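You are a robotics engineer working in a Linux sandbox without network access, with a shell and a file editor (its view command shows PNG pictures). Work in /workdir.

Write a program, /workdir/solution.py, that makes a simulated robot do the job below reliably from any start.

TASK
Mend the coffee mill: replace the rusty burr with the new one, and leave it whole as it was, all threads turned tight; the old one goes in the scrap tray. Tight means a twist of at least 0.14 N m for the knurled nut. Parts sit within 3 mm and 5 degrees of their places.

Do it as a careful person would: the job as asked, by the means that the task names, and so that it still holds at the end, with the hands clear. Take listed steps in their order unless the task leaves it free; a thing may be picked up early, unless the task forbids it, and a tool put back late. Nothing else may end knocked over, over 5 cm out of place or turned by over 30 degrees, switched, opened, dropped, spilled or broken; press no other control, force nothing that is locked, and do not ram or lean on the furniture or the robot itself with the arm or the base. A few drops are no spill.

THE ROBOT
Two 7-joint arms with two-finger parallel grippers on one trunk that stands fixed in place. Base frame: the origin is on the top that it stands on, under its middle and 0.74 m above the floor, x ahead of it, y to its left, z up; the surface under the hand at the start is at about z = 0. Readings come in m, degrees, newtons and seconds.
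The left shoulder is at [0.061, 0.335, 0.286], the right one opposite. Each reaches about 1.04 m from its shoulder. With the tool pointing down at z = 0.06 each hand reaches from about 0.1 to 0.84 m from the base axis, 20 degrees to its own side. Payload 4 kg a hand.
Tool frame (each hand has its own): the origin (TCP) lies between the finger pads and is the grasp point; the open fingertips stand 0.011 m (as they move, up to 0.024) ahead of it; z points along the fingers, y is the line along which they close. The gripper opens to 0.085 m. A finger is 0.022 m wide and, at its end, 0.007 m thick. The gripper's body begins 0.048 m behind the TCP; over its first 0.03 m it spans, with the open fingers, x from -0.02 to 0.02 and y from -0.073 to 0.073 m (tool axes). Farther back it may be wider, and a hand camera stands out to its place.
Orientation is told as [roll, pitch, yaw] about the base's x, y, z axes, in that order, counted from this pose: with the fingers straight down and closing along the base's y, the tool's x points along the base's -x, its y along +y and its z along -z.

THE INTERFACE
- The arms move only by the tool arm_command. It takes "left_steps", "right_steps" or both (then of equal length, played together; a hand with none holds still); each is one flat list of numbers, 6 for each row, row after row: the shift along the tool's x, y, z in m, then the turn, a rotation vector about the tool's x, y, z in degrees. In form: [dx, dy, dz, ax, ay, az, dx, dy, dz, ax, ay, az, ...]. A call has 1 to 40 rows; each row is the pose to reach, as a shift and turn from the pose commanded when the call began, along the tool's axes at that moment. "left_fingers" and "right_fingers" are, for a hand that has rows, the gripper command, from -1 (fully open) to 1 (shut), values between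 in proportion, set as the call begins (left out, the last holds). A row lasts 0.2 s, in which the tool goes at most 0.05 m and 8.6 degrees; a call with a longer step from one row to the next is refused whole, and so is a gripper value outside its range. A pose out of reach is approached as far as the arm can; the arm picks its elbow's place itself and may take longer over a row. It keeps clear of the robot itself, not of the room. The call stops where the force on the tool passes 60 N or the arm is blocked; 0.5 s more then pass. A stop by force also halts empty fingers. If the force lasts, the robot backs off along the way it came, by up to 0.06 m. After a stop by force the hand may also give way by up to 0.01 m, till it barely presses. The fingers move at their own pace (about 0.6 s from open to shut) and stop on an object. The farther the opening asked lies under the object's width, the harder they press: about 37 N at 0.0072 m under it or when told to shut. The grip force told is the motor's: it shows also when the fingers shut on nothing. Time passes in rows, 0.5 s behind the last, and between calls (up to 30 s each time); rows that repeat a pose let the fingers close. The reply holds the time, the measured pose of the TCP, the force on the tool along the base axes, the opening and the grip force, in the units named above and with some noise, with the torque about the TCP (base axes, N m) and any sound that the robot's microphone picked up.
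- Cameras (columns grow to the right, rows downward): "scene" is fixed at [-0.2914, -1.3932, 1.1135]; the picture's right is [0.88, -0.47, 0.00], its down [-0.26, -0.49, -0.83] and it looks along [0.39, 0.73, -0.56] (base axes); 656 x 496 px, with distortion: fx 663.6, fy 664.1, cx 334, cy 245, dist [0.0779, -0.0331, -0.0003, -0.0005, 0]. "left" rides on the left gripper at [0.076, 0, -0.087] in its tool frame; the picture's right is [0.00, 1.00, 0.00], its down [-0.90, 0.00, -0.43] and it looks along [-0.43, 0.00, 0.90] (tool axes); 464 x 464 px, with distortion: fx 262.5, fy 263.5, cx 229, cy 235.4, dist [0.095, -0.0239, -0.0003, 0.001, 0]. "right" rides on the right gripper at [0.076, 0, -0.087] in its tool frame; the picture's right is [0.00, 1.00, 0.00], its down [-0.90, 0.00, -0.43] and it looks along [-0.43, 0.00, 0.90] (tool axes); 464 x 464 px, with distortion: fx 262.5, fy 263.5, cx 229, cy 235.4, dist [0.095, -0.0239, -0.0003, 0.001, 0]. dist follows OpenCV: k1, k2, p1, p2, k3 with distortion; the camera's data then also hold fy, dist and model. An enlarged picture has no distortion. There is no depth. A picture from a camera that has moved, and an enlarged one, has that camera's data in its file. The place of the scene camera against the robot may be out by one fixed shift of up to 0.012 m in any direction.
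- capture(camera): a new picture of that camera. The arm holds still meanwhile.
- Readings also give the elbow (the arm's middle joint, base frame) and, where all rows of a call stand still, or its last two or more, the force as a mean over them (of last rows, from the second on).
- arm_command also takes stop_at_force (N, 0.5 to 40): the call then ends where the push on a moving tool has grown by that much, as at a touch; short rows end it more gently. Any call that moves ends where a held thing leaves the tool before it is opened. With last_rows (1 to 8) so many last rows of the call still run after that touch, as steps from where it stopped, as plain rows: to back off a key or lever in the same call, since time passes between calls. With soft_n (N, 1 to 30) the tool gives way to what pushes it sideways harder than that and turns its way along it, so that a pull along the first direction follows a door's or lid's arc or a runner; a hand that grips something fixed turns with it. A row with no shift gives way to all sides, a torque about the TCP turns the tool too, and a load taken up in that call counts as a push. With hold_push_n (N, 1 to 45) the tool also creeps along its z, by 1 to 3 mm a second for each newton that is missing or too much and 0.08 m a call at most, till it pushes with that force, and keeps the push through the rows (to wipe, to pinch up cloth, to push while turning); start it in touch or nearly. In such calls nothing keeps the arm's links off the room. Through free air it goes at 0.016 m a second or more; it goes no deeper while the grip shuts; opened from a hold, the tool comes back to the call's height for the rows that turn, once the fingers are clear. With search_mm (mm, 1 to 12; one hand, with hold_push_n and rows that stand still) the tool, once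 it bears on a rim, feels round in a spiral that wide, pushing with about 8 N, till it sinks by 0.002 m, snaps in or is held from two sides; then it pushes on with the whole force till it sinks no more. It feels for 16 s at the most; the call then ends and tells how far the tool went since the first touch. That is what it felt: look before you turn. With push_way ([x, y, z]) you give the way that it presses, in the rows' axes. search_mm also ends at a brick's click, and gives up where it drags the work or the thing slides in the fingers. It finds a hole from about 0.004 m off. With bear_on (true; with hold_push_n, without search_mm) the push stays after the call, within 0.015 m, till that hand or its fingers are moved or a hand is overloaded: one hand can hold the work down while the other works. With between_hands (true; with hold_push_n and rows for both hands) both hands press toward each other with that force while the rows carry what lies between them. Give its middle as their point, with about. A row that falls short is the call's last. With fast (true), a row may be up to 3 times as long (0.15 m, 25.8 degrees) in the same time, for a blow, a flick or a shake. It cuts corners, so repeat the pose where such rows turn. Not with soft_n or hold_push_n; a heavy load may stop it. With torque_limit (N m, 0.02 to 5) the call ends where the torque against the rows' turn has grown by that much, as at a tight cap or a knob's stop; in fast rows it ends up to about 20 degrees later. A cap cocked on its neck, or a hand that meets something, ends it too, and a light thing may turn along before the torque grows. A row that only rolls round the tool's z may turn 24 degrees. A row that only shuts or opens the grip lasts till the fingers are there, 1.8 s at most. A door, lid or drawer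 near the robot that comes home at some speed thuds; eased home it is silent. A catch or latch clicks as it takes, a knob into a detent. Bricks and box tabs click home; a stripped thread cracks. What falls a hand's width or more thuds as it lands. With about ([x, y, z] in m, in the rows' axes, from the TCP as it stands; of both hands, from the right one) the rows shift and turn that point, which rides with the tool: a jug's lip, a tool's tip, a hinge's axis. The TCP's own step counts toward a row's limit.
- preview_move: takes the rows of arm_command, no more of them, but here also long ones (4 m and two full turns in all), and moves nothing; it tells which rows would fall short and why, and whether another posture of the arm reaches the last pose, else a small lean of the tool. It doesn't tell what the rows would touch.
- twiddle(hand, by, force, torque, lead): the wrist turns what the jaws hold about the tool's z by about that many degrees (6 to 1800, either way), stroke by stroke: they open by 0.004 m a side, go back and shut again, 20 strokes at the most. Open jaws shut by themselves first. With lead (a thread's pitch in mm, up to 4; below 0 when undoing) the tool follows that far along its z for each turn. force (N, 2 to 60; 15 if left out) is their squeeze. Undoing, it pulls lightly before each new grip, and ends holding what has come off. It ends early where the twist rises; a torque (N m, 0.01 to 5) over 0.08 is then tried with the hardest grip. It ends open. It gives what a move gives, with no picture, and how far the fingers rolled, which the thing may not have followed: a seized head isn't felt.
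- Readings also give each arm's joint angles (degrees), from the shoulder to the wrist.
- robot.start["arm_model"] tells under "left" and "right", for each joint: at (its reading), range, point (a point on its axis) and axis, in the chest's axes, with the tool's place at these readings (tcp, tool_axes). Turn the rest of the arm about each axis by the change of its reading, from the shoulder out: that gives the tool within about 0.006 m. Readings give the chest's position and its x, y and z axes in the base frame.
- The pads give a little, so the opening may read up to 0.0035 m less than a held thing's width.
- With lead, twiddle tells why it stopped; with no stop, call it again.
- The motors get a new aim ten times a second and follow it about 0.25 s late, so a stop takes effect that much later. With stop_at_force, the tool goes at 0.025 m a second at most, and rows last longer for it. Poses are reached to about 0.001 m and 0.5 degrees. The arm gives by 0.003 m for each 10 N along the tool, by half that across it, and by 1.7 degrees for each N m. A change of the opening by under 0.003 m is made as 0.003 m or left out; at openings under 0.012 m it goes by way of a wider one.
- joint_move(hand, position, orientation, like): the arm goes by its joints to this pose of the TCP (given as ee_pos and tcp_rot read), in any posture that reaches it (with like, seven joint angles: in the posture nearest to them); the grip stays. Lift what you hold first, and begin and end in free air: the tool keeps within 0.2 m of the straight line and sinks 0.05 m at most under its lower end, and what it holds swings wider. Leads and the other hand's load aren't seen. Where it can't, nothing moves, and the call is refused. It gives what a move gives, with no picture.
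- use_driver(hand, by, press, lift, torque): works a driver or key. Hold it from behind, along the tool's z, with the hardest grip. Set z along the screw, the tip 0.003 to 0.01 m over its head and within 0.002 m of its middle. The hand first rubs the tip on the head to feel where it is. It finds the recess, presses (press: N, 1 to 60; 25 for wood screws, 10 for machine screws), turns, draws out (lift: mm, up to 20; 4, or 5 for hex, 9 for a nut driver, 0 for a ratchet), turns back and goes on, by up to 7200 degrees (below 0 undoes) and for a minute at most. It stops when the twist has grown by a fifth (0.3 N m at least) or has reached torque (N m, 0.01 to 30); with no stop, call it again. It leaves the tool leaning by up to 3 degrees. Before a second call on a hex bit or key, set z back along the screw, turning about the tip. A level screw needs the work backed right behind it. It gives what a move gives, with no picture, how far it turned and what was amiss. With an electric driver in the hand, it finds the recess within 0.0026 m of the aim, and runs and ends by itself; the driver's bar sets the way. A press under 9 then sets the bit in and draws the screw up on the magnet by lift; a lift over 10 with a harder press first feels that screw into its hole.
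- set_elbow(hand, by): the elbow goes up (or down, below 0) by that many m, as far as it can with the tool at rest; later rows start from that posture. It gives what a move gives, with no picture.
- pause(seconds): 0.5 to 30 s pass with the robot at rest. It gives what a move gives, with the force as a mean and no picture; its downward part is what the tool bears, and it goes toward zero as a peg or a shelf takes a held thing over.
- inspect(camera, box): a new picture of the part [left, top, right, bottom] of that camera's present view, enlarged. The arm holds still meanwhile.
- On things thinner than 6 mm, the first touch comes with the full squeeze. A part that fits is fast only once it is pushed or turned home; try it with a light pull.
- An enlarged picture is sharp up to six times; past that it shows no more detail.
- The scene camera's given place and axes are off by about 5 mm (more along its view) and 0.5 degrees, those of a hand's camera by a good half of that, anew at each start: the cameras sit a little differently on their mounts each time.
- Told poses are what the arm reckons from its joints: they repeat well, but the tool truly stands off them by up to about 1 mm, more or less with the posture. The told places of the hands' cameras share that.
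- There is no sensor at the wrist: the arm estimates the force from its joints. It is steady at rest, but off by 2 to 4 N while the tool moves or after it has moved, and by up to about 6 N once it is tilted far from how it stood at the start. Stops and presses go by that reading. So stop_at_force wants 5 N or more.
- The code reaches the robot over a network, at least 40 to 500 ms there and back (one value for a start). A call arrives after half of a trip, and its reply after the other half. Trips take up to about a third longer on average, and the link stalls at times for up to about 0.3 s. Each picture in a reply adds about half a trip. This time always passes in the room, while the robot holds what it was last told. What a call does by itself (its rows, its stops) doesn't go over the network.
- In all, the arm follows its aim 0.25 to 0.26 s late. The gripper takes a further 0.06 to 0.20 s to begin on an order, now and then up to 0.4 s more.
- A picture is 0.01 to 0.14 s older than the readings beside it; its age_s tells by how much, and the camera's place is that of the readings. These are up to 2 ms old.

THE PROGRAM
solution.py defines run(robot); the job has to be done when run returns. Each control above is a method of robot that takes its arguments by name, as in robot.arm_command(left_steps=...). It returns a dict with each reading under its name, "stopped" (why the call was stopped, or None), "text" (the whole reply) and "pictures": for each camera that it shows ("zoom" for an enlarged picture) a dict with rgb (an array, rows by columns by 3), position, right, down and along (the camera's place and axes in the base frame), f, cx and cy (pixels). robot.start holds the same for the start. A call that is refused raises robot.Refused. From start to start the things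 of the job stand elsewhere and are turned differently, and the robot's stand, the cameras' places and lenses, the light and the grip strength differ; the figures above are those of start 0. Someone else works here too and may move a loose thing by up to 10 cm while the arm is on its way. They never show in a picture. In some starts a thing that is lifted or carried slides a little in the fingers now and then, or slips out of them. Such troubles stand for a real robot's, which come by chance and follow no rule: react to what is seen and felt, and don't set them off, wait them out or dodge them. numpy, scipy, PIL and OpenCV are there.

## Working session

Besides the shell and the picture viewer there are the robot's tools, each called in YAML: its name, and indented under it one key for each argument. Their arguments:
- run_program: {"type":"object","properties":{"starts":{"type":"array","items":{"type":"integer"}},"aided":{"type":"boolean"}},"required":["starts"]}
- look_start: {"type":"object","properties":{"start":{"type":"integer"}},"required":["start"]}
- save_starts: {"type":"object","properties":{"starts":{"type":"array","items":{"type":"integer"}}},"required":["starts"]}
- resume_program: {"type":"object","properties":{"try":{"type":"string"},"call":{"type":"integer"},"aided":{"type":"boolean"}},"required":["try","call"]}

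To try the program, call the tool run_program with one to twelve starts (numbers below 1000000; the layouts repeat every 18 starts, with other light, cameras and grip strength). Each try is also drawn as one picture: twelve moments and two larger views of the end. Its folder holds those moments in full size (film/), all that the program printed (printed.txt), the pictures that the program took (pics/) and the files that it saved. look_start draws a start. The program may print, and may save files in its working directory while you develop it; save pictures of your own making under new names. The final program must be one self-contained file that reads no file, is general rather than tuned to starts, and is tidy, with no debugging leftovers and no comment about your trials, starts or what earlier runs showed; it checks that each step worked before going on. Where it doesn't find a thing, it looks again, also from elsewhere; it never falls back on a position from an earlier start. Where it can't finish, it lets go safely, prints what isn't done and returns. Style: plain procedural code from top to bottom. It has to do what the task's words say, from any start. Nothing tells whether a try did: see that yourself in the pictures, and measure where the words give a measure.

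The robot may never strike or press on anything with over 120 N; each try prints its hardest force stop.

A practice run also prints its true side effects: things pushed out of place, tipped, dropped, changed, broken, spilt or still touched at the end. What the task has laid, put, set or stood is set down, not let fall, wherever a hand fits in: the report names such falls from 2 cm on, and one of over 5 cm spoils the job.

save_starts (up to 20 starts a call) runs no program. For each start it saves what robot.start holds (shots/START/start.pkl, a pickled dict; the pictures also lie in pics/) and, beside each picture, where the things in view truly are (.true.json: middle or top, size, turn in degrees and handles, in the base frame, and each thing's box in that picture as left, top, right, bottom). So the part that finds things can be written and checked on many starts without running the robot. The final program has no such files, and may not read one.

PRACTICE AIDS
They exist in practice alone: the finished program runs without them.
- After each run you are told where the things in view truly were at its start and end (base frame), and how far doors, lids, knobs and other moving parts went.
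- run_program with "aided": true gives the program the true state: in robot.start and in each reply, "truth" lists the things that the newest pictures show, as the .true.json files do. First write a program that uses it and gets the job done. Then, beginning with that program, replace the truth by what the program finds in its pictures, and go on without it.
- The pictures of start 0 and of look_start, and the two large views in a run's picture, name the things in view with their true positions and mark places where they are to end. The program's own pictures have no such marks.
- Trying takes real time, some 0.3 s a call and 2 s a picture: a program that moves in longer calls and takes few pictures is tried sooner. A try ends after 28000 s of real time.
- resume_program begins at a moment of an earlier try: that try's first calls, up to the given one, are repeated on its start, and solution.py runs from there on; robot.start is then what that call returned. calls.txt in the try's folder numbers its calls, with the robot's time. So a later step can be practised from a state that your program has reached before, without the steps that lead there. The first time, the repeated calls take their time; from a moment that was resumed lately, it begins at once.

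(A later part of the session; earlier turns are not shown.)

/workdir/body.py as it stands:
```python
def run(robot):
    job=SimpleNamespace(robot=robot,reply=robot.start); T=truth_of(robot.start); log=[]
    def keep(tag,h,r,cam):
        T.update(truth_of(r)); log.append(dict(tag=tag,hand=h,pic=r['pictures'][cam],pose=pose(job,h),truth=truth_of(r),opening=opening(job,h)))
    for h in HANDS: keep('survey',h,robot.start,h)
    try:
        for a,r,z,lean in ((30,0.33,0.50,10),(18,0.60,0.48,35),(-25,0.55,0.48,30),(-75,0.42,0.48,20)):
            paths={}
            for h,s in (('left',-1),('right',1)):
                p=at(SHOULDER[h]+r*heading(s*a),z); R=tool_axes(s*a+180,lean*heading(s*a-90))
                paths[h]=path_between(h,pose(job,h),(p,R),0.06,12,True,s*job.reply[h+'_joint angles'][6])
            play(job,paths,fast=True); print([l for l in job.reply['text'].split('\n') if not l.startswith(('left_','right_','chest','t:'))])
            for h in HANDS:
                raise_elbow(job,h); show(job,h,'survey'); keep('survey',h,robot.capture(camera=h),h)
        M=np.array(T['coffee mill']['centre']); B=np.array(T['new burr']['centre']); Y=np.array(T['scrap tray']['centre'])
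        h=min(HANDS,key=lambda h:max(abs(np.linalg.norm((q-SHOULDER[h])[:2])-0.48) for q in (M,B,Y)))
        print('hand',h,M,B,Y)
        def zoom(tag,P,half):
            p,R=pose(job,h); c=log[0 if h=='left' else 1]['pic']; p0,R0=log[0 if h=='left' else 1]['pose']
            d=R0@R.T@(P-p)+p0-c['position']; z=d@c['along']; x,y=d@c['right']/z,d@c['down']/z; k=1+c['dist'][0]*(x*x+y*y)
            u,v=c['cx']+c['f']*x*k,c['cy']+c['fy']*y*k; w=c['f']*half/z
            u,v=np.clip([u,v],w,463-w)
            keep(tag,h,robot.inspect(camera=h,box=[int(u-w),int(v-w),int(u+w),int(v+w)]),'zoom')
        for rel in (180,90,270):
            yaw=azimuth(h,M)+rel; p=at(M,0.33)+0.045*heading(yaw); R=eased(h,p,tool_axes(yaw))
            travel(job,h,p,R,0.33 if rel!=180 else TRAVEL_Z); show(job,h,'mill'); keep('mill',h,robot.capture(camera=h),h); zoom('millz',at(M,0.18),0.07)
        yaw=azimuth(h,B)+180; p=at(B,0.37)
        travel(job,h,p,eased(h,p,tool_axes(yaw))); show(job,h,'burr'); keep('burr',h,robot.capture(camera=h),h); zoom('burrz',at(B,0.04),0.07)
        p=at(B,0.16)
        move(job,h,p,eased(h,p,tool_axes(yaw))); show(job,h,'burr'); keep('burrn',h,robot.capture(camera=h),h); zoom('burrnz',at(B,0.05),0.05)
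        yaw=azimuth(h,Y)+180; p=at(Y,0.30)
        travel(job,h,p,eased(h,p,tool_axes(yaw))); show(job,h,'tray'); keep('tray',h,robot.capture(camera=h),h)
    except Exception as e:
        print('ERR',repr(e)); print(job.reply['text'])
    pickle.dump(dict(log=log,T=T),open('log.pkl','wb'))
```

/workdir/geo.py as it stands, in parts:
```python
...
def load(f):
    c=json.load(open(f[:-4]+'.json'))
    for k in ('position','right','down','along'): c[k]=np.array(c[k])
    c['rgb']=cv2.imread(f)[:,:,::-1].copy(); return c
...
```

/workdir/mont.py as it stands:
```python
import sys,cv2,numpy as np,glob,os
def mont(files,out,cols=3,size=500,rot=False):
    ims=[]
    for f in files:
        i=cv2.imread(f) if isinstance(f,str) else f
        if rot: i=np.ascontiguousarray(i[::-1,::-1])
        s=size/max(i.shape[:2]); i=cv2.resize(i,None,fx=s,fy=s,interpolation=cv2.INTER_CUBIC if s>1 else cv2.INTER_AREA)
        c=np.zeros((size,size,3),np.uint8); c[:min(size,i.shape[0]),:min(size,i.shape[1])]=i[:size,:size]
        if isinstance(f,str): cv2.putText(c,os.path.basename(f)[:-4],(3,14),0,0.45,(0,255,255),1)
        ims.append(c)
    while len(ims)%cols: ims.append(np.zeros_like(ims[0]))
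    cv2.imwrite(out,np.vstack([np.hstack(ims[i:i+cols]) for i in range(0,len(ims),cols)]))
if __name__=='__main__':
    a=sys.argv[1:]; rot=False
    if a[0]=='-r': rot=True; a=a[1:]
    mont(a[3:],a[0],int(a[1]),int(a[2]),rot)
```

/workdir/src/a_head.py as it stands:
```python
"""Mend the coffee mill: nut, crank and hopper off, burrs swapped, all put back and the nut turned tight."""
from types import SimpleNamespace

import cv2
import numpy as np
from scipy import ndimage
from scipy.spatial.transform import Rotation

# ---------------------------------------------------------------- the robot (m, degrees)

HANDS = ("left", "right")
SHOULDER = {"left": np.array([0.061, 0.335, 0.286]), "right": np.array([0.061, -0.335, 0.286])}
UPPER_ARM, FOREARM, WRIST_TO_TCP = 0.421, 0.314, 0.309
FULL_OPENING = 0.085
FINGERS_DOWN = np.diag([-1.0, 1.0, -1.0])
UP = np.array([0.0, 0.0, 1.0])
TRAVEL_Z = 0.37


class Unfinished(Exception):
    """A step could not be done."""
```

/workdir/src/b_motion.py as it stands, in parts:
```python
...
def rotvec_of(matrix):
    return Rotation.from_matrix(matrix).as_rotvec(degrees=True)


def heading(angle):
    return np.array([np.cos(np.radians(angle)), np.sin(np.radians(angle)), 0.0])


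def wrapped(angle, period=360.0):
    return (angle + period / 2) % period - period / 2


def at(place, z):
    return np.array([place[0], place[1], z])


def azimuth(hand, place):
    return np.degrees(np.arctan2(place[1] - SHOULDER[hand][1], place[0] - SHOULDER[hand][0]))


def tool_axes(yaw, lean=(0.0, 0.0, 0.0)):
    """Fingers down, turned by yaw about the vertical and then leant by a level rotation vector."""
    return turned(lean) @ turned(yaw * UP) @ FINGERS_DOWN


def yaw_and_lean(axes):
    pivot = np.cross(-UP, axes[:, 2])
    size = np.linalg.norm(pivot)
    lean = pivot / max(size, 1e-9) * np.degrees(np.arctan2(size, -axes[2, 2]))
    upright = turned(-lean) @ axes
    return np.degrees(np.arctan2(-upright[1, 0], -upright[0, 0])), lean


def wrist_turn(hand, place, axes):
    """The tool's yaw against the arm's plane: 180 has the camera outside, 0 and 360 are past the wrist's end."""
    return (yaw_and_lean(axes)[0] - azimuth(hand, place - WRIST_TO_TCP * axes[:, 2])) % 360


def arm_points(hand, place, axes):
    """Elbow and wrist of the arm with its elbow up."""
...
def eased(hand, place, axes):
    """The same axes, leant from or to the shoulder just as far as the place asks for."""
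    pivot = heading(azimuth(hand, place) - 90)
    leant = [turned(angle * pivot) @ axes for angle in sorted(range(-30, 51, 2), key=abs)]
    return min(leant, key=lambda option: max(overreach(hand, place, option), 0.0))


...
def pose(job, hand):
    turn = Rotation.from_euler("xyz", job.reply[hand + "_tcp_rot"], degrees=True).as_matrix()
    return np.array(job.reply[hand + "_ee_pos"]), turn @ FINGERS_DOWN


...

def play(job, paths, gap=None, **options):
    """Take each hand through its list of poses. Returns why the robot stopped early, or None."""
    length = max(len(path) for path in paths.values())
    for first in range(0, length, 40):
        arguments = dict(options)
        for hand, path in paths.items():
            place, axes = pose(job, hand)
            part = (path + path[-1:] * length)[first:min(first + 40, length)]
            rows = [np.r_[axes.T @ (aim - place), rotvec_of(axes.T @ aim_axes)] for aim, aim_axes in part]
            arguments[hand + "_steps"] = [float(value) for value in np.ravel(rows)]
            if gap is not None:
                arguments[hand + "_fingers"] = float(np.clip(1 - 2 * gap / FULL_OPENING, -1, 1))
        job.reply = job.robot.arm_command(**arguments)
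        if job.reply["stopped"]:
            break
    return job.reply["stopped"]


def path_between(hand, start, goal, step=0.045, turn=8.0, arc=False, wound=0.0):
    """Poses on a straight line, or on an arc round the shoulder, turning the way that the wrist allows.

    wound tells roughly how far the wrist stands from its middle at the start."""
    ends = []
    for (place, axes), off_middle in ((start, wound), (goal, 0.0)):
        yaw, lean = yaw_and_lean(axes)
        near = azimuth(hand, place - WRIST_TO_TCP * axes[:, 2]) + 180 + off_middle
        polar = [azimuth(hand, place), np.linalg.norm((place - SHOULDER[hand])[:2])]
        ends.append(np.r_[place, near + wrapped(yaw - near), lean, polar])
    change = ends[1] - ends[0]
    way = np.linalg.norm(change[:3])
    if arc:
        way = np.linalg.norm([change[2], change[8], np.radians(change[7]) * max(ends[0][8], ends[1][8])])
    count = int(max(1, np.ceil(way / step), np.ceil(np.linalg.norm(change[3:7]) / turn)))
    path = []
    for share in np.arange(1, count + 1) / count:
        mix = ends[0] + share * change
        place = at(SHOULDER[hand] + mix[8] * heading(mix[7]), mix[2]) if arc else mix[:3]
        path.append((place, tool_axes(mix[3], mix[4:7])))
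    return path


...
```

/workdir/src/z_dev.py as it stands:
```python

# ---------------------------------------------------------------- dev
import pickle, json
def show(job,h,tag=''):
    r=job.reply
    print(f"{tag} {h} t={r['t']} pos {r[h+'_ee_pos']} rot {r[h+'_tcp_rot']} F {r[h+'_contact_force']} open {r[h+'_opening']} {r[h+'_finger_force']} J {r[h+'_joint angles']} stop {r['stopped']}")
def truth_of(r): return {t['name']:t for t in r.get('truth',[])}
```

```bash
cd /workdir; for d in runs/017*; do echo $d; cat $d/printed.txt | cut -c1-220; done
```

```text
runs/017_start0
["left joints allow a turn about the tool's z of: [170.0, -180.0]", "right joints allow a turn about the tool's z of: [180.0, -170.0]"]
survey left t=3.2 pos [0.3462, 0.1697, 0.5003] rot [0.0, 9.8, 150.1] F [0.6, 0.4, 1.2] open 0.0852 0.0 J [9.6, -2.7, -17.7, 74.1, -1.3, 98.7, 2.3] stop None
survey right t=3.2 pos [0.3471, -0.17, 0.5006] rot [0.0, 10.0, -150.4] F [0.7, -0.4, -1.2] open 0.0852 0.1 J [9.4, -2.8, -17.6, 74.2, -1.3, 98.5, 2.2] stop None
["left joints allow a turn about the tool's z of: [190.0, -180.0]", "right joints allow a turn about the tool's z of: [180.0, -190.0]"]
survey left t=5.5 pos [0.6325, 0.1495, 0.4808] rot [0.1, 35.0, 161.9] F [-0.1, -0.3, 1.0] open 0.0852 0.1 J [7.6, 16.0, -14.0, 66.5, 5.4, 62.9, -2.7] stop None
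survey right t=5.5 pos [0.6315, -0.1482, 0.4794] rot [-0.1, 35.0, -161.7] F [1.6, -1.2, -0.2] open 0.0852 0.1 J [7.7, 16.0, -14.0, 66.9, 5.3, 62.7, -2.6] stop None
["left joints allow a turn about the tool's z of: [180.0, -180.0]", "right joints allow a turn about the tool's z of: [180.0, -180.0]"]
survey left t=8.9 pos [0.5596, 0.5665, 0.4798] rot [0.1, 30.2, -155.1] F [0.5, -0.4, 0.0] open 0.0852 0.0 J [-22.8, 11.8, 4.0, 69.2, -1.8, 68.9, 1.8] stop None
survey right t=8.9 pos [0.5599, -0.5664, 0.4808] rot [-0.1, 30.0, 155.1] F [1.4, 1.0, -1.7] open 0.0852 0.0 J [-22.8, 12.0, 4.0, 68.6, -1.8, 69.5, 1.8] stop None
["left joints allow a turn about the tool's z of: [170.0, -170.0]", "right joints allow a turn about the tool's z of: [170.0, -170.0]"]
survey left t=12.5 pos [0.1693, 0.7397, 0.4803] rot [-0.1, 20.1, -104.7] F [-0.7, 1.8, 0.0] open 0.0852 0.0 J [-49.7, 0.7, 26.1, 77.5, -0.4, 81.8, 0.4] stop None
survey right t=12.5 pos [0.1698, -0.7402, 0.4798] rot [0.2, 20.1, 104.9] F [0.7, -0.3, -1.0] open 0.0852 0.1 J [-49.7, 0.8, 26.0, 77.6, -0.3, 81.6, 0.5] stop None
ERR KeyError('scrap tray')
t: 12.5
left_ee_pos: [0.1693, 0.7397, 0.4803]
left_tcp_rot: [-0.1, 20.1, -104.7]
left_contact_force: [-0.7, 1.8, 0.0]
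left_wrist_torque: [-0.43, 0.0, 0.14]
left_opening: 0.0852
left_finger_force: 0.0
left_joint angles: [-49.7, 0.7, 26.1, 77.5, -0.4, 81.8, 0.4]
left_elbow: [0.0608, 0.3399, 0.7069]
right_ee_pos: [0.1698, -0.7402, 0.4798]
right_tcp_rot: [0.2, 20.1, 104.9]
right_contact_force: [0.7, -0.3, -1.0]
right_wrist_torque: [-0.01, 0.11, -0.11]
right_opening: 0.0852
right_finger_force: 0.1
right_joint angles: [-49.7, 0.8, 26.0, 77.6, -0.3, 81.6, 0.5]
right_elbow: [0.0611, -0.34, 0.707]
left joints allow a turn about the tool's z of: [170.0, -170.0]
right joints allow a turn about the tool's z of: [170.0, -170.0]
chest position: [0.0, 0.0002, 0.2856]
chest axes: [[1.0, 0.0, 0.0], [0.0, 1.0, 0.0], [0.0, 0.0, 1.0]]
runs/017_start12
["left joints allow a turn about the tool's z of: [180.0, -170.0]", "right joints allow a turn about the tool's z of: [180.0, -170.0]"]
survey left t=4.2 pos [0.3472, 0.1699, 0.5] rot [-0.1, 10.2, 149.9] F [-0.1, -1.2, 1.3] open 0.0853 0.1 J [44.2, -3.8, 13.8, 75.4, 1.1, 98.1, 0.0] stop None
survey right t=4.2 pos [0.3465, -0.1699, 0.5006] rot [0.3, 10.0, -149.7] F [-1.5, 0.2, -1.3] open 0.0853 0.1 J [10.8, -2.9, -16.6, 74.3, -1.0, 98.5, 2.6] stop None
["left joints allow a turn about the tool's z of: [180.0, -200.0]", "right joints allow a turn about the tool's z of: [180.0, -190.0]"]
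survey left t=6.0 pos [0.6316, 0.1497, 0.4793] rot [0.1, 34.2, 162.3] F [-0.1, -1.2, 0.3] open 0.0853 0.0 J [33.5, 16.0, 24.3, 66.8, -10.8, 64.6, 7.4] stop None
survey right t=6.0 pos [0.6325, -0.151, 0.4795] rot [-0.6, 34.7, -162.6] F [-2.3, 0.1, 1.1] open 0.0853 0.1 J [8.1, 16.1, -12.8, 66.5, 4.4, 63.1, -2.5] stop None
["left joints allow a turn about the tool's z of: [170.0, -210.0]", "right joints allow a turn about the tool's z of: [180.0, -180.0]"]
survey left t=9.1 pos [0.5608, 0.5675, 0.4774] rot [0.7, 30.4, -154.8] F [-0.4, 0.0, 0.9] open 0.0853 0.1 J [3.2, 13.1, 40.4, 70.5, -14.6, 69.4, 10.6] stop None
survey right t=9.1 pos [0.56, -0.5669, 0.4796] rot [-0.1, 30.3, 155.2] F [-1.6, -1.1, -0.2] open 0.0853 0.1 J [-22.1, 11.8, 5.0, 69.2, -2.2, 68.8, 2.2] stop None
["left joints allow a turn about the tool's z of: [170.0, -170.0]", "right joints allow a turn about the tool's z of: [170.0, -170.0]"]
survey left t=12.5 pos [0.1704, 0.7405, 0.4811] rot [0.1, 20.2, -105.0] F [-0.4, 0.7, -0.1] open 0.0853 0.1 J [-17.5, 0.2, 59.0, 77.9, -0.8, 81.8, 1.5] stop None
survey right t=12.5 pos [0.1694, -0.7402, 0.481] rot [-0.1, 20.1, 104.8] F [-1.1, -0.6, -0.1] open 0.0853 0.0 J [-49.2, 0.8, 26.9, 77.4, -0.7, 81.8, 0.8] stop None
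ERR KeyError('scrap tray')
t: 12.5
left_ee_pos: [0.1704, 0.7405, 0.4811]
left_tcp_rot: [0.1, 20.2, -105.0]
left_contact_force: [-0.4, 0.7, -0.1]
left_wrist_torque: [0.11, 0.01, -0.05]
left_opening: 0.0853
left_finger_force: 0.1
left_joint angles: [-17.5, 0.2, 59.0, 77.9, -0.8, 81.8, 1.5]
left_elbow: [0.064, 0.3401, 0.7069]
right_ee_pos: [0.1694, -0.7402, 0.481]
right_tcp_rot: [-0.1, 20.1, 104.8]
right_contact_force: [-1.1, -0.6, -0.1]
right_wrist_torque: [0.37, -0.19, 0.19]
right_opening: 0.0853
right_finger_force: 0.0
right_joint angles: [-49.2, 0.8, 26.9, 77.4, -0.7, 81.8, 0.8]
right_elbow: [0.0609, -0.3401, 0.7071]
left joints allow a turn about the tool's z of: [170.0, -170.0]
right joints allow a turn about the tool's z of: [170.0, -170.0]
chest position: [0.0, -0.0, 0.2858]
chest axes: [[1.0, 0.0, 0.0], [0.0, 1.0, 0.0], [0.0, 0.0, 1.0]]
runs/017_start5
["left joints allow a turn about the tool's z of: [170.0, -170.0]", "right joints allow a turn about the tool's z of: [170.0, -220.0]"]
survey left t=4.7 pos [0.3469, 0.1691, 0.5006] rot [0.1, 10.1, 149.6] F [1.6, 2.1, -0.9] open 0.0853 0.1 J [22.3, -3.1, -5.8, 74.6, -0.8, 98.3, 2.1] stop None
survey right t=4.7 pos [0.3466, -0.1701, 0.5001] rot [0.0, 9.9, -150.1] F [0.5, 0.8, 4.3] open 0.0853 0.0 J [-85.2, 3.9, -116.9, 73.4, 3.7, 98.4, -0.6] stop None
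["left joints allow a turn about the tool's z of: [190.0, -190.0]", "right joints allow a turn about the tool's z of: [210.0, -160.0]"]
survey left t=8.1 pos [0.6316, 0.1518, 0.4789] rot [-0.2, 34.9, 162.4] F [1.4, 0.7, 0.0] open 0.0853 0.1 J [16.3, 15.1, -1.3, 67.4, 0.5, 62.5, 0.1] stop None
survey right t=10.5 pos [0.6312, -0.1494, 0.4807] rot [-0.3, 35.0, -162.0] F [1.4, -0.4, 3.9] open 0.0853 0.1 J [-141.0, -18.0, -141.6, 66.2, -20.4, 65.4, 15.5] stop None
["left joints allow a turn about the tool's z of: [180.0, -190.0]", "right joints allow a turn about the tool's z of: [210.0, -160.0]"]
survey left t=14.3 pos [0.5609, 0.5675, 0.4791] rot [0.2, 30.1, -155.2] F [1.2, 0.2, 1.1] open 0.0853 0.1 J [-14.3, 12.0, 15.8, 69.2, -5.9, 69.1, 4.8] stop None
survey right t=14.3 pos [0.5599, -0.5673, 0.4807] rot [-0.1, 30.2, 154.7] F [0.2, 1.2, 1.1] open 0.0853 0.1 J [-167.8, -19.8, -116.1, 67.3, -29.0, 74.7, 21.1] stop None
['right hand out of reach, approached as far as the arm can: row 3 (row 3: joint 1 at its end (1 is at the shoulder); short by 0.01 m and 1.0 degrees)', "left joints allow a turn about the tool's z of: [170.0, -190.0]", 
survey left t=17.1 pos [0.44, 0.6721, 0.481] rot [2.3, 24.6, -137.7] F [1.5, 0.1, -0.2] open 0.0853 0.0 J [-26.3, 10.2, 23.2, 69.0, -9.0, 77.4, 6.6] stop None
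survey right t=18.7 pos [0.4478, -0.6654, 0.4813] rot [-2.2, 25.5, 138.9] F [0.7, 0.3, 3.2] open 0.0853 0.0 J [-175.1, -27.3, -89.6, 67.8, -44.9, 89.4, 31.7] stop None
ERR KeyError('scrap tray')
t: 18.7
left_ee_pos: [0.4404, 0.6718, 0.4805]
left_tcp_rot: [2.2, 24.5, -137.8]
left_contact_force: [0.7, -0.3, 0.3]
left_wrist_torque: [-0.1, 0.19, 0.07]
left_opening: 0.0853
left_finger_force: 0.0
left_joint angles: [-26.2, 10.3, 23.1, 69.0, -8.9, 77.4, 6.5]
left_elbow: [0.127, 0.3689, 0.699]
right_ee_pos: [0.4478, -0.6654, 0.4813]
right_tcp_rot: [-2.2, 25.5, 138.9]
right_contact_force: [0.7, 0.3, 3.2]
right_wrist_torque: [0.13, 0.24, -0.14]
right_opening: 0.0853
right_finger_force: 0.0
right_joint angles: [-175.1, -27.3, -89.6, 67.8, -44.9, 89.4, 31.7]
right_elbow: [0.2568, -0.302, 0.657]
right hand out of reach, approached as far as the arm can: row 1
chest position: [0.0001, 0.0001, 0.2858]
chest axes: [[1.0, 0.0, 0.0], [0.0, 1.0, 0.0], [0.0, 0.0, 1.0]]
runs/017_start8
["left joints allow a turn about the tool's z of: [170.0, -170.0]", "right joints allow a turn about the tool's z of: [170.0, -170.0]"]
survey left t=3.4 pos [0.3471, 0.1697, 0.4999] rot [0.0, 10.1, 150.1] F [-0.6, 1.5, -1.1] open 0.085 0.1 J [15.1, -3.0, -12.4, 74.6, -1.0, 98.2, 2.1] stop None
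survey right t=3.4 pos [0.3474, -0.1697, 0.4999] rot [0.0, 9.9, -150.2] F [-0.4, 0.9, -1.0] open 0.085 0.1 J [19.1, -2.9, -8.7, 74.5, -0.8, 98.4, 1.7] stop None
["left joints allow a turn about the tool's z of: [190.0, -180.0]", "right joints allow a turn about the tool's z of: [180.0, -190.0]"]
survey left t=5.2 pos [0.6322, 0.1498, 0.4802] rot [-0.1, 34.4, 162.0] F [-0.2, 1.1, -0.8] open 0.085 0.1 J [11.4, 16.1, -8.6, 65.9, 3.3, 63.8, -1.5] stop None
survey right t=5.2 pos [0.631, -0.1487, 0.4813] rot [-0.1, 34.6, -161.7] F [0.2, 3.0, -0.4] open 0.085 0.0 J [13.9, 15.7, -4.7, 66.1, 1.2, 63.7, 0.0] stop None
["left joints allow a turn about the tool's z of: [180.0, -180.0]", "right joints allow a turn about the tool's z of: [190.0, -180.0]"]
survey left t=8.5 pos [0.5614, 0.5665, 0.4769] rot [0.4, 30.2, -155.0] F [-0.9, 1.1, 0.1] open 0.085 0.0 J [-19.4, 11.9, 8.8, 69.7, -3.7, 68.4, 3.0] stop None
survey right t=8.5 pos [0.5599, -0.5663, 0.4769] rot [-0.4, 30.3, 154.7] F [0.7, 1.6, -0.1] open 0.085 0.0 J [-16.5, 11.6, 12.5, 70.2, -4.6, 68.3, 3.4] stop None
["left joints allow a turn about the tool's z of: [170.0, -170.0]", "right joints allow a turn about the tool's z of: [170.0, -170.0]"]
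survey left t=11.2 pos [0.1679, 0.74, 0.4794] rot [0.1, 20.0, -105.0] F [-1.5, 1.7, 0.7] open 0.085 0.1 J [-46.2, 0.7, 30.3, 77.7, -1.0, 81.8, 1.5] stop None
survey right t=11.2 pos [0.1681, -0.7398, 0.4799] rot [-0.1, 19.9, 104.9] F [1.2, 1.7, -0.1] open 0.085 0.1 J [-43.1, 0.7, 33.4, 77.6, -0.9, 81.9, 1.3] stop None
ERR KeyError('scrap tray')
t: 11.2
left_ee_pos: [0.1679, 0.74, 0.4794]
left_tcp_rot: [0.1, 20.0, -105.0]
left_contact_force: [-1.5, 1.7, 0.7]
left_wrist_torque: [0.02, -0.02, 0.18]
left_opening: 0.085
left_finger_force: 0.1
left_joint angles: [-46.2, 0.7, 30.3, 77.7, -1.0, 81.8, 1.5]
left_elbow: [0.061, 0.341, 0.707]
right_ee_pos: [0.1681, -0.7398, 0.4799]
right_tcp_rot: [-0.1, 19.9, 104.9]
right_contact_force: [1.2, 1.7, -0.1]
right_wrist_torque: [-0.15, 0.05, 0.21]
right_opening: 0.085
right_finger_force: 0.1
right_joint angles: [-43.1, 0.7, 33.4, 77.6, -0.9, 81.9, 1.3]
right_elbow: [0.0622, -0.3401, 0.7069]
left joints allow a turn about the tool's z of: [170.0, -170.0]
right joints allow a turn about the tool's z of: [170.0, -170.0]
chest position: [-0.0, -0.0, 0.2859]
chest axes: [[1.0, 0.0, 0.0], [0.0, 1.0, 0.0], [0.0, 0.0, 1.0]]
```

```bash
cd /workdir; python3 - <<'EOF'
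import pickle
d=pickle.load(open('runs/017_start0/log.pkl','rb'))
for k,v in d['T'].items():
    if 'scrap' in k: print(v)
print(list(d['T']))
import mont,cv2
ims=[]
for s in (0,8):
    d=pickle.load(open(f'runs/017_start{s}/log.pkl','rb'))
    ims+=[l['pic']['rgb'][:,:,::-1].copy() for l in d['log']]
mont.mont(ims,'my/survey_a.png',5,380)
EOF
```

```text
{'name': 'handmill scrap', 'top': [0.79, -0.13, 0.004], 'size': [0.119, 0.104], 'yaw': -10.0}
['coffee mill', 'grounds drawer', 'new burr', 'copper hopper', 'mill crank', 'knurled nut', 'rusty burr', 'leaflet', 'stoneware weight', 'screw lid', 'handmill scrap']
```

View /workdir/my/survey_a.png

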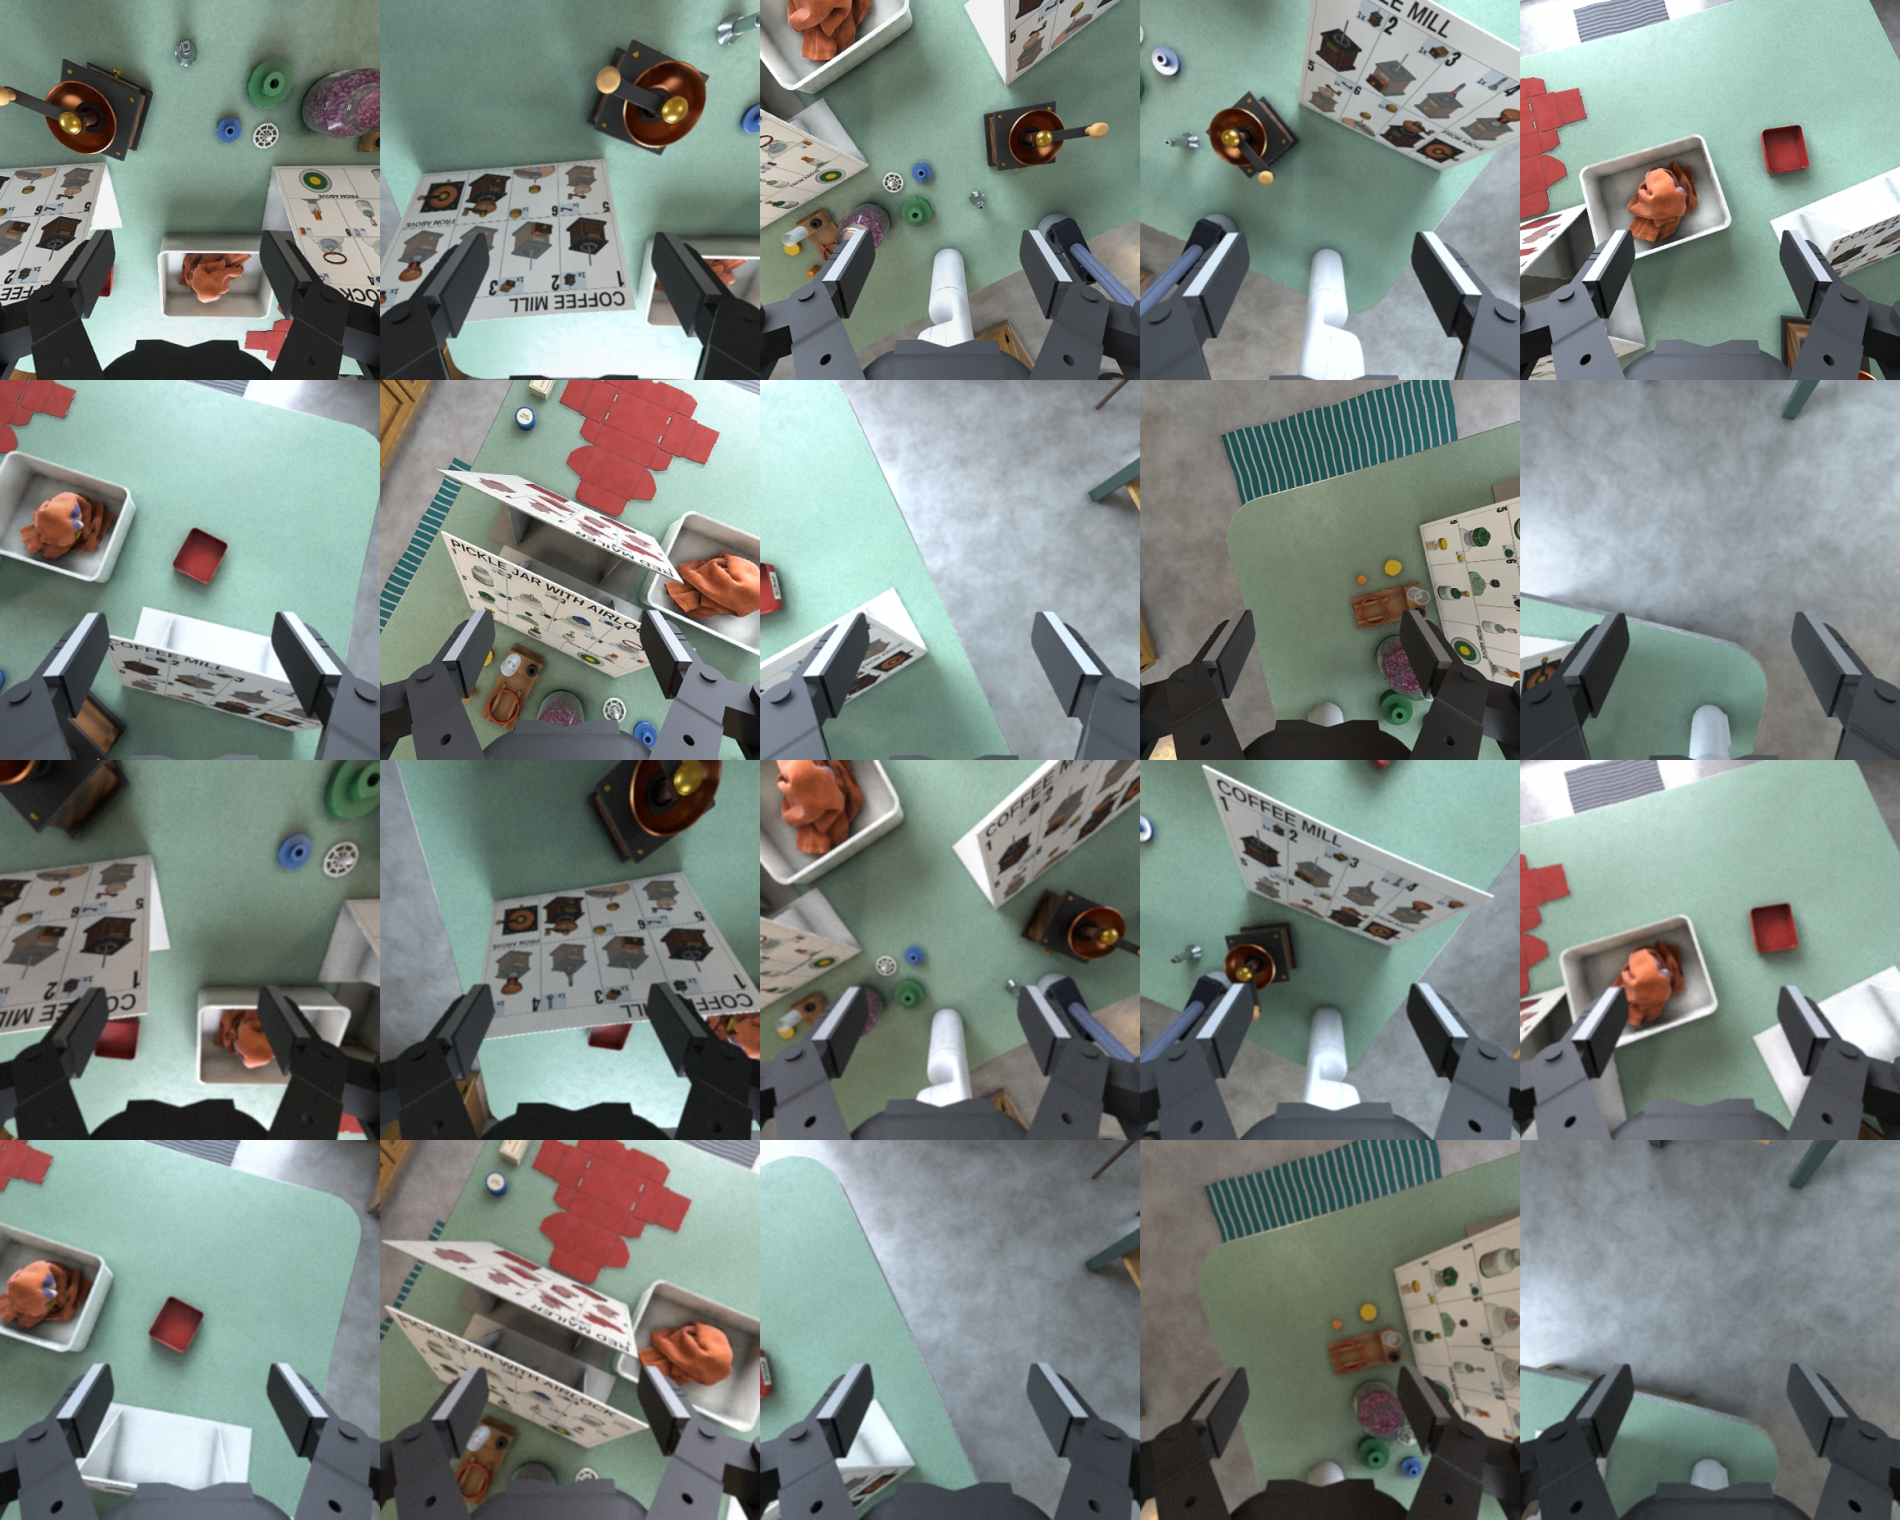

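```bash
cd /workdir; python3 - <<'EOF'
s=open('src/b_motion.py').read()
i=s.index('def path_between'); 
s=s[:i]+'''def path_between(hand, start, goal, step=0.045, turn=8.0):
    """Poses on a straight line, turning the way that the wrist allows."""
    ends = []
    for place, axes in (start, goal):
        yaw, lean = yaw_and_lean(axes)
        middle = azimuth(hand, place - WRIST_TO_TCP * axes[:, 2]) + 180
        ends.append(np.r_[place, middle + wrapped(yaw - middle), lean])
    change = ends[1] - ends[0]
    count = int(max(1, np.ceil(np.linalg.norm(change[:3]) / step), np.ceil(np.linalg.norm(change[3:]) / turn)))
    mixes = [ends[0] + share * change for share in np.arange(1, count + 1) / count]
    return [(mix[:3], tool_axes(mix[3], mix[4:])) for mix in mixes]


def move(job, hand, place, axes=None, step=0.045, turn=8.0, wait=0, rest=0, **options):
    """A straight move, with rows at rest before (for the fingers) and after it."""
    start = pose(job, hand)
    path = path_between(hand, start, (place, start[1] if axes is None else axes), step, turn)
    return play(job, hand, [start] * wait + path + path[-1:] * rest, **options)


def swing(job, hand, place, axes):
    """Through free air by the joints, ending with the elbow up and the arm in one upright plane."""
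    elbow, wrist = arm_points(hand, place, axes)
    bearing = azimuth(hand, wrist)
    slopes = [np.degrees(np.arctan2(link @ heading(bearing), link[2]))
              for link in (elbow - SHOULDER[hand], wrist - elbow, axes[:, 2])]
    mirror = 1 if hand == "right" else -1
    joints = [mirror * bearing, slopes[0], 0, slopes[1] - slopes[0], 0, (slopes[2] - slopes[1]) % 360,
              mirror * (wrist_turn(hand, place, axes) - 180)]
    angles = Rotation.from_matrix(axes @ FINGERS_DOWN).as_euler("xyz", degrees=True)
    job.reply = job.robot.joint_move(hand=hand, position=place.tolist(), orientation=angles.tolist(),
                                     like=[float(joint) for joint in joints])
    return job.reply["stopped"]


def travel(job, hand, place, axes, height=TRAVEL_Z):
    """Up, across above everything, and down to the pose."""
    start, start_axes = pose(job, hand)
    stopped = None
    if start[2] < height - 0.01:
        stopped = move(job, hand, at(start, height), eased(hand, at(start, height), start_axes))
    above = at(place, max(place[2], height))
    stopped = stopped or swing(job, hand, above, eased(hand, above, axes))
    if place[2] < height:
        stopped = stopped or move(job, hand, place, axes)
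    if stopped or np.linalg.norm(pose(job, hand)[0] - place) > 0.02:
        raise Unfinished(f"the {hand} hand did not get to {np.round(place, 3)}: {stopped}")

'''
i=s.index('def play'); j=s.index('def path_between')
s=s[:i]+'''def play(job, hand, path, gap=None, **options):
    """Take the hand through a list of poses. Returns why the robot stopped early, or None."""
    if gap is not None:
        options[hand + "_fingers"] = float(np.clip(1 - 2 * gap / FULL_OPENING, -1, 1))
    for first in range(0, len(path), 40):
        place, axes = pose(job, hand)
        rows = [np.r_[axes.T @ (aim - place), rotvec_of(axes.T @ aim_axes)] for aim, aim_axes in path[first:first + 40]]
        job.reply = job.robot.arm_command(**{hand + "_steps": np.ravel(rows).tolist()}, **options)
        if job.reply["stopped"]:
            break
    return job.reply["stopped"]


'''+s[j:]
open('src/b_motion.py','w').write(s)
s=open('src/z_dev.py').read()
s=s.replace('print(f"{tag}','trace(f"{tag}').replace("def show","def trace(*a):\n    with open('trace.txt','a') as f: print(*a,file=f)\ndef show")
open('src/z_dev.py','w').write(s)
s=open('body.py').read()
i=s.index("            paths={}"); j=s.index("        M=np")
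s=s[:i]+'''            for h,s in (('left',-1),('right',1)):
                p=at(SHOULDER[h]+r*heading(s*a),z); R=tool_axes(s*a+180,lean*heading(s*a-90))
                travel(job,h,p,R); show(job,h,'survey'); keep('survey',h,robot.capture(camera=h),h)
'''+s[j:]
s=s.replace("T['scrap tray']['centre']","T['handmill scrap']['top']").replace("print('hand'","trace('hand'").replace("; print(job.reply['text'])","")
open('body.py','w').write(s)
EOF
cat src/a_head.py src/b_motion.py src/z_dev.py body.py > solution.py && python3 -c "import solution"
```

```text
(no output)
```

run_program:
  starts: [5,8,12]
  aided: true

```text
start 5: the program ran to its end; ended at 80 s after 37 calls; force stops 0; side effects: none; picture: runs/018_start5/film.png
truly, at the start (base frame, m): coffee mill middle [0.626, 0.467, 0.103], turned 153.0 degrees; grounds drawer middle [0.634, 0.483, 0.044], turned 153.0 degrees; new burr middle [0.791, 0.491, 0.041], turned 40.0 degrees; copper hopper middle [0.626, 0.467, 0.144], turned 153.0 degrees; mill crank middle [0.587, 0.487, 0.201], turned 153.0 degrees; knurled nut middle [0.626, 0.467, 0.205], turned 153.0 degrees; rusty burr middle [0.626, 0.467, 0.154], turned 153.0 degrees; handmill scrap top [0.233, 0.064, 0.004], turned -145.0 degrees; leaflet middle [0.363, 0.237, 0.133], turned 140.0 degrees; orange t-shirt middle [0.512, -0.168, 0.036], its own corners (two of the hem, then the upper outer ends) [[0.459, -0.227, 0.005], [0.505, -0.171, 0.005], [0.616, -0.203, 0.005], [0.419, -0.153, 0.005]], the middle of its top edge [0.588, -0.125, 0.009], 20% lying open; enamel basin middle [0.516, -0.177, 0.04], turned -45.0 degrees
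truly, at the end (base frame, m): coffee mill middle [0.626, 0.467, 0.103], turned 153.0 degrees; grounds drawer middle [0.634, 0.483, 0.044], turned 153.0 degrees; new burr middle [0.791, 0.491, 0.041], turned 40.0 degrees; copper hopper middle [0.626, 0.467, 0.144], turned 153.0 degrees; mill crank middle [0.587, 0.487, 0.201], turned 153.0 degrees; knurled nut middle [0.626, 0.467, 0.205], turned 153.0 degrees; rusty burr middle [0.626, 0.467, 0.154], turned 153.0 degrees; handmill scrap top [0.233, 0.064, 0.004], turned -145.0 degrees; scrap tray middle [0.233, 0.064, 0.014], turned -145.0 degrees; leaflet middle [0.363, 0.237, 0.133], turned 140.0 degrees

start 8: the program ran to its end; ended at 74 s after 37 calls; force stops 0; side effects: none; picture: runs/018_start8/film.png
truly, at the start (base frame, m): coffee mill middle [0.183, -0.076, 0.103], turned -143.0 degrees; grounds drawer middle [0.172, -0.062, 0.044], turned -143.0 degrees; new burr middle [0.067, 0.101, 0.041], turned 81.0 degrees; copper hopper middle [0.183, -0.076, 0.144], turned -143.0 degrees; mill crank middle [0.147, -0.102, 0.201], turned -143.0 degrees; knurled nut middle [0.183, -0.076, 0.205], turned -143.0 degrees; rusty burr middle [0.183, -0.076, 0.154], turned -143.0 degrees; handmill scrap top [0.74, -0.08, 0.004], turned -10.0 degrees; leaflet middle [0.42, -0.152, 0.133], turned -82.0 degrees; stoneware weight middle [0.295, 0.303, 0.013], turned -90.0 degrees
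truly, at the end (base frame, m): coffee mill middle [0.183, -0.076, 0.103], turned -143.0 degrees; grounds drawer middle [0.172, -0.062, 0.044], turned -143.0 degrees; new burr middle [0.067, 0.101, 0.041], turned 81.0 degrees; copper hopper middle [0.183, -0.076, 0.144], turned -143.0 degrees; mill crank middle [0.147, -0.102, 0.201], turned -143.0 degrees; knurled nut middle [0.183, -0.076, 0.205], turned -143.0 degrees; rusty burr middle [0.183, -0.076, 0.154], turned -143.0 degrees; handmill scrap top [0.74, -0.08, 0.004], turned -10.0 degrees; scrap tray middle [0.74, -0.08, 0.014], turned -10.0 degrees; leaflet middle [0.42, -0.152, 0.133], turned -82.0 degrees; orange t-shirt middle [0.707, 0.281, 0.036], its own corners (two of the hem, then the upper outer ends) [[0.786, 0.285, 0.005], [0.714, 0.277, 0.005], [0.658, 0.379, 0.005], [0.762, 0.204, 0.005]], the middle of its top edge [0.623, 0.304, 0.009], 20% lying open

start 12: the program ran to its end; ended at 73 s after 37 calls; force stops 0; side effects: none; picture: runs/018_start12/film.png
truly, at the start (base frame, m): coffee mill middle [0.503, -0.3, 0.103], turned 94.0 degrees; grounds drawer middle [0.521, -0.299, 0.044], turned 94.0 degrees; new burr middle [0.173, -0.227, 0.041], turned 99.0 degrees; copper hopper middle [0.503, -0.3, 0.144], turned 94.0 degrees; mill crank middle [0.501, -0.257, 0.201], turned 94.0 degrees; knurled nut middle [0.503, -0.3, 0.205], turned 94.0 degrees; rusty burr middle [0.503, -0.3, 0.154], turned 94.0 degrees; handmill scrap top [0.028, 0.156, 0.004], turned 125.0 degrees; leaflet middle [0.361, 0.021, 0.133], turned 42.0 degrees
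truly, at the end (base frame, m): coffee mill middle [0.503, -0.3, 0.103], turned 94.0 degrees; grounds drawer middle [0.521, -0.299, 0.044], turned 94.0 degrees; new burr middle [0.173, -0.227, 0.041], turned 99.0 degrees; copper hopper middle [0.503, -0.3, 0.144], turned 94.0 degrees; mill crank middle [0.501, -0.257, 0.201], turned 94.0 degrees; knurled nut middle [0.503, -0.3, 0.205], turned 94.0 degrees; rusty burr middle [0.503, -0.3, 0.154], turned 94.0 degrees; handmill scrap top [0.028, 0.156, 0.004], turned 125.0 degrees; scrap tray middle [0.028, 0.156, 0.014], turned 125.0 degrees; leaflet middle [0.361, 0.021, 0.133], turned 42.0 degrees; orange t-shirt middle [-0.203, -0.123, 0.036], its own corners (two of the hem, then the upper outer ends) [[-0.263, -0.07, 0.005], [-0.206, -0.116, 0.005], [-0.238, -0.227, 0.005], [-0.188, -0.03, 0.005]], the middle of its top edge [-0.16, -0.199, 0.009], 20% lying open
```

```bash
cd /workdir; for d in runs/018*; do echo $d; cat $d/trace.txt | sed 's/F .*J/J/' | cut -c1-170; done
```

```text
runs/018_start12
survey left t=7.5 pos [0.3464, 0.1698, 0.5] rot [-0.3, 9.9, 149.8] J [34.5, -3.4, 4.9, 75.0, 0.5, 98.4, 0.7] stop None
survey right t=16.6 pos [0.3468, -0.1696, 0.5002] rot [-0.1, 9.8, -150.0] J [22.2, -2.9, -5.9, 74.5, -0.7, 98.6, 1.7] stop None
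survey left t=19.4 pos [0.6317, 0.1498, 0.4798] rot [0.0, 35.0, 161.9] J [18.3, 15.2, 1.9, 67.3, -1.5, 62.6, 1.7] stop None
survey right t=22.1 pos [0.6321, -0.15, 0.4803] rot [0.0, 35.1, -162.2] J [16.3, 15.2, -1.3, 67.1, 0.1, 62.6, 0.4] stop None
survey left t=24.9 pos [0.5585, 0.5677, 0.4805] rot [0.0, 30.3, -155.0] J [-25.3, 11.8, 0.8, 69.0, -0.7, 68.9, 1.1] stop None
survey right t=27.6 pos [0.5591, -0.568, 0.4804] rot [-0.3, 30.2, 154.9] J [-25.1, 11.9, 1.3, 68.9, -1.2, 69.0, 1.3] stop None
survey left t=30.8 pos [0.1696, 0.7403, 0.4803] rot [0.0, 20.0, -105.1] J [-59.2, 1.1, 16.8, 77.1, -0.7, 81.8, 1.1] stop None
survey right t=33.9 pos [0.17, -0.7402, 0.4799] rot [0.1, 20.1, 105.3] J [-63.7, 1.1, 12.0, 77.2, -0.4, 81.6, 0.8] stop None
hand left [ 0.503 -0.3    0.103] [ 0.173 -0.227  0.041] [0.028 0.156 0.004]
mill left t=41.5 pos [0.4771, -0.2633, 0.3328] rot [-0.2, 20.3, 124.9] J [55.0, 47.0, 0.6, 33.7, -0.4, 79.0, 0.4] stop None
mill left t=47.1 pos [0.5403, -0.2743, 0.3297] rot [-27.9, -1.4, 35.1] J [50.1, 48.6, -4.0, 34.5, 3.1, 69.0, 92.8] stop None
mill left t=57.4 pos [0.4664, -0.3254, 0.3303] rot [28.1, -1.8, -145.6] J [58.2, 48.1, 0.9, 35.3, -1.4, 68.6, -92.3] stop None
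burr left t=63.9 pos [0.1726, -0.2269, 0.3702] rot [-0.1, 0.1, 101.5] J [77.6, 38.2, -2.6, 40.3, 1.7, 101.4, -0.7] stop None
burr left t=65.9 pos [0.1731, -0.2263, 0.1594] rot [-0.1, -0.1, 101.0] J [77.6, 42.1, -1.5, 72.2, 1.2, 65.8, -0.3] stop None
tray left t=72.5 pos [0.0279, 0.1571, 0.2997] rot [-0.1, -0.3, 79.9] J [96.0, -17.5, -2.8, 121.8, -0.8, 76.0, 1.6] stop None
runs/018_start5
survey left t=8.4 pos [0.347, 0.1699, 0.4999] rot [-0.1, 10.2, 149.9] J [22.4, -3.2, -5.8, 74.9, -0.5, 98.1, 1.8] stop None
survey right t=17.1 pos [0.3471, -0.1699, 0.4996] rot [0.1, 10.0, -150.0] J [25.5, -3.1, -3.0, 74.9, -0.3, 98.3, 1.5] stop None
survey left t=20.5 pos [0.6324, 0.1503, 0.4798] rot [0.1, 34.9, 162.0] J [16.1, 15.4, -1.2, 66.9, -0.3, 62.9, 1.0] stop None
survey right t=23.8 pos [0.6324, -0.1496, 0.4802] rot [-0.1, 34.6, -162.0] J [18.3, 15.5, 1.9, 66.5, -1.4, 63.4, 1.5] stop None
survey left t=27.2 pos [0.5588, 0.5677, 0.4807] rot [0.2, 30.0, -154.8] J [-23.7, 12.0, 3.0, 68.6, -1.6, 69.4, 1.5] stop None
survey right t=30.7 pos [0.5593, -0.5681, 0.4804] rot [-0.1, 30.0, 155.1] J [-25.4, 12.1, 0.8, 68.6, -0.9, 69.3, 1.3] stop None
survey left t=34.2 pos [0.1694, 0.7406, 0.4794] rot [0.0, 19.9, -105.1] J [-65.7, 1.3, 10.0, 76.9, -0.5, 81.8, 0.7] stop None
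survey right t=37.8 pos [0.1689, -0.7407, 0.4805] rot [-0.1, 19.9, 105.0] J [-66.2, 1.4, 9.7, 76.6, -0.7, 82.1, 0.9] stop None
hand left [0.626 0.467 0.103] [0.791 0.491 0.041] [0.233 0.064 0.004]
mill left t=42.9 pos [0.5821, 0.457, 0.3296] rot [0.2, -0.2, -167.1] J [-14.5, 32.2, -1.2, 58.3, 0.5, 89.7, 0.6] stop None
mill left t=49.5 pos [0.6158, 0.5109, 0.3303] rot [0.1, 0.1, 103.4] J [-19.2, 40.4, -2.9, 43.5, 1.8, 96.2, 93.9] stop None
mill left t=60.9 pos [0.6361, 0.4234, 0.3298] rot [0.1, 0.2, -77.0] J [-8.4, 39.9, 2.2, 44.4, -1.2, 95.6, -93.1] stop None
burr left t=68.5 pos [0.791, 0.491, 0.3701] rot [0.2, 28.0, -168.0] J [-13.1, 44.4, -1.1, 35.2, 0.4, 72.4, 0.6] stop None
burr left t=71.3 pos [0.7918, 0.4919, 0.162] rot [-0.1, 12.2, -167.9] J [-12.6, 61.7, -0.2, 32.1, 0.2, 74.0, 0.4] stop None
tray left t=79.2 pos [0.2325, 0.0646, 0.299] rot [-0.1, -0.1, 122.4] J [50.5, 2.7, -6.6, 105.4, 0.4, 72.0, 0.3] stop None
runs/018_start8
survey left t=7.7 pos [0.3468, 0.1704, 0.5006] rot [-0.1, 10.0, 150.2] J [27.0, -3.2, -1.6, 74.8, -0.2, 98.4, 1.2] stop None
survey right t=16.2 pos [0.3465, -0.1705, 0.4995] rot [0.3, 10.0, -149.9] J [34.8, -3.5, 5.2, 75.2, 0.5, 98.2, 0.7] stop None
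survey left t=19.0 pos [0.6315, 0.15, 0.4793] rot [0.1, 35.1, 162.0] J [16.9, 15.1, -0.2, 67.5, -0.6, 62.3, 1.0] stop None
survey right t=21.6 pos [0.6318, -0.1493, 0.48] rot [-0.1, 35.0, -162.1] J [18.5, 15.2, 2.1, 67.2, -1.5, 62.6, 1.5] stop None
survey left t=24.6 pos [0.559, 0.5677, 0.4801] rot [0.2, 30.1, -155.0] J [-25.4, 11.9, 0.8, 68.9, -1.0, 69.1, 1.3] stop None
survey right t=27.4 pos [0.5589, -0.568, 0.4796] rot [0.0, 30.2, 154.8] J [-24.0, 11.8, 2.5, 69.0, -1.2, 69.0, 1.2] stop None
survey left t=31.1 pos [0.1713, 0.7405, 0.4799] rot [0.0, 20.2, -105.0] J [-59.9, 1.1, 15.7, 77.2, -0.4, 81.5, 0.5] stop None
survey right t=34.3 pos [0.1694, -0.7406, 0.4801] rot [-0.1, 20.1, 104.9] J [-64.1, 1.1, 11.7, 77.1, -0.6, 81.7, 0.6] stop None
hand right [ 0.183 -0.076  0.103] [0.067 0.101 0.041] [ 0.74  -0.08   0.004]
mill right t=41.5 pos [0.164, -0.1165, 0.3309] rot [0.2, -0.3, -115.3] J [61.5, -9.5, -2.1, 110.5, -0.1, 79.2, 1.2] stop None
mill right t=47.5 pos [0.1422, -0.057, 0.3304] rot [-0.1, 0.2, 155.1] J [63.8, -2.8, -8.9, 104.9, -0.2, 77.9, -97.5] stop None
mill right t=58.5 pos [0.2234, -0.0954, 0.3297] rot [0.0, -0.1, -25.2] J [58.0, -3.0, 2.8, 105.3, 0.3, 77.7, 99.5] stop None
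burr right t=65.2 pos [0.0671, 0.1013, 0.3699] rot [0.3, 0.1, -90.7] J [89.7, 16.1, 0.9, 75.9, 0.1, 88.0, 0.4] stop None
burr right t=67.1 pos [0.066, 0.1, 0.16] rot [-0.3, -0.1, -90.7] J [89.0, 25.9, 0.3, 102.4, -0.5, 51.8, 0.8] stop None
tray right t=73.8 pos [0.74, -0.0793, 0.2993] rot [0.2, 18.2, -159.4] J [20.7, 48.4, 1.8, 36.4, -1.4, 77.0, 0.9] stop None
```

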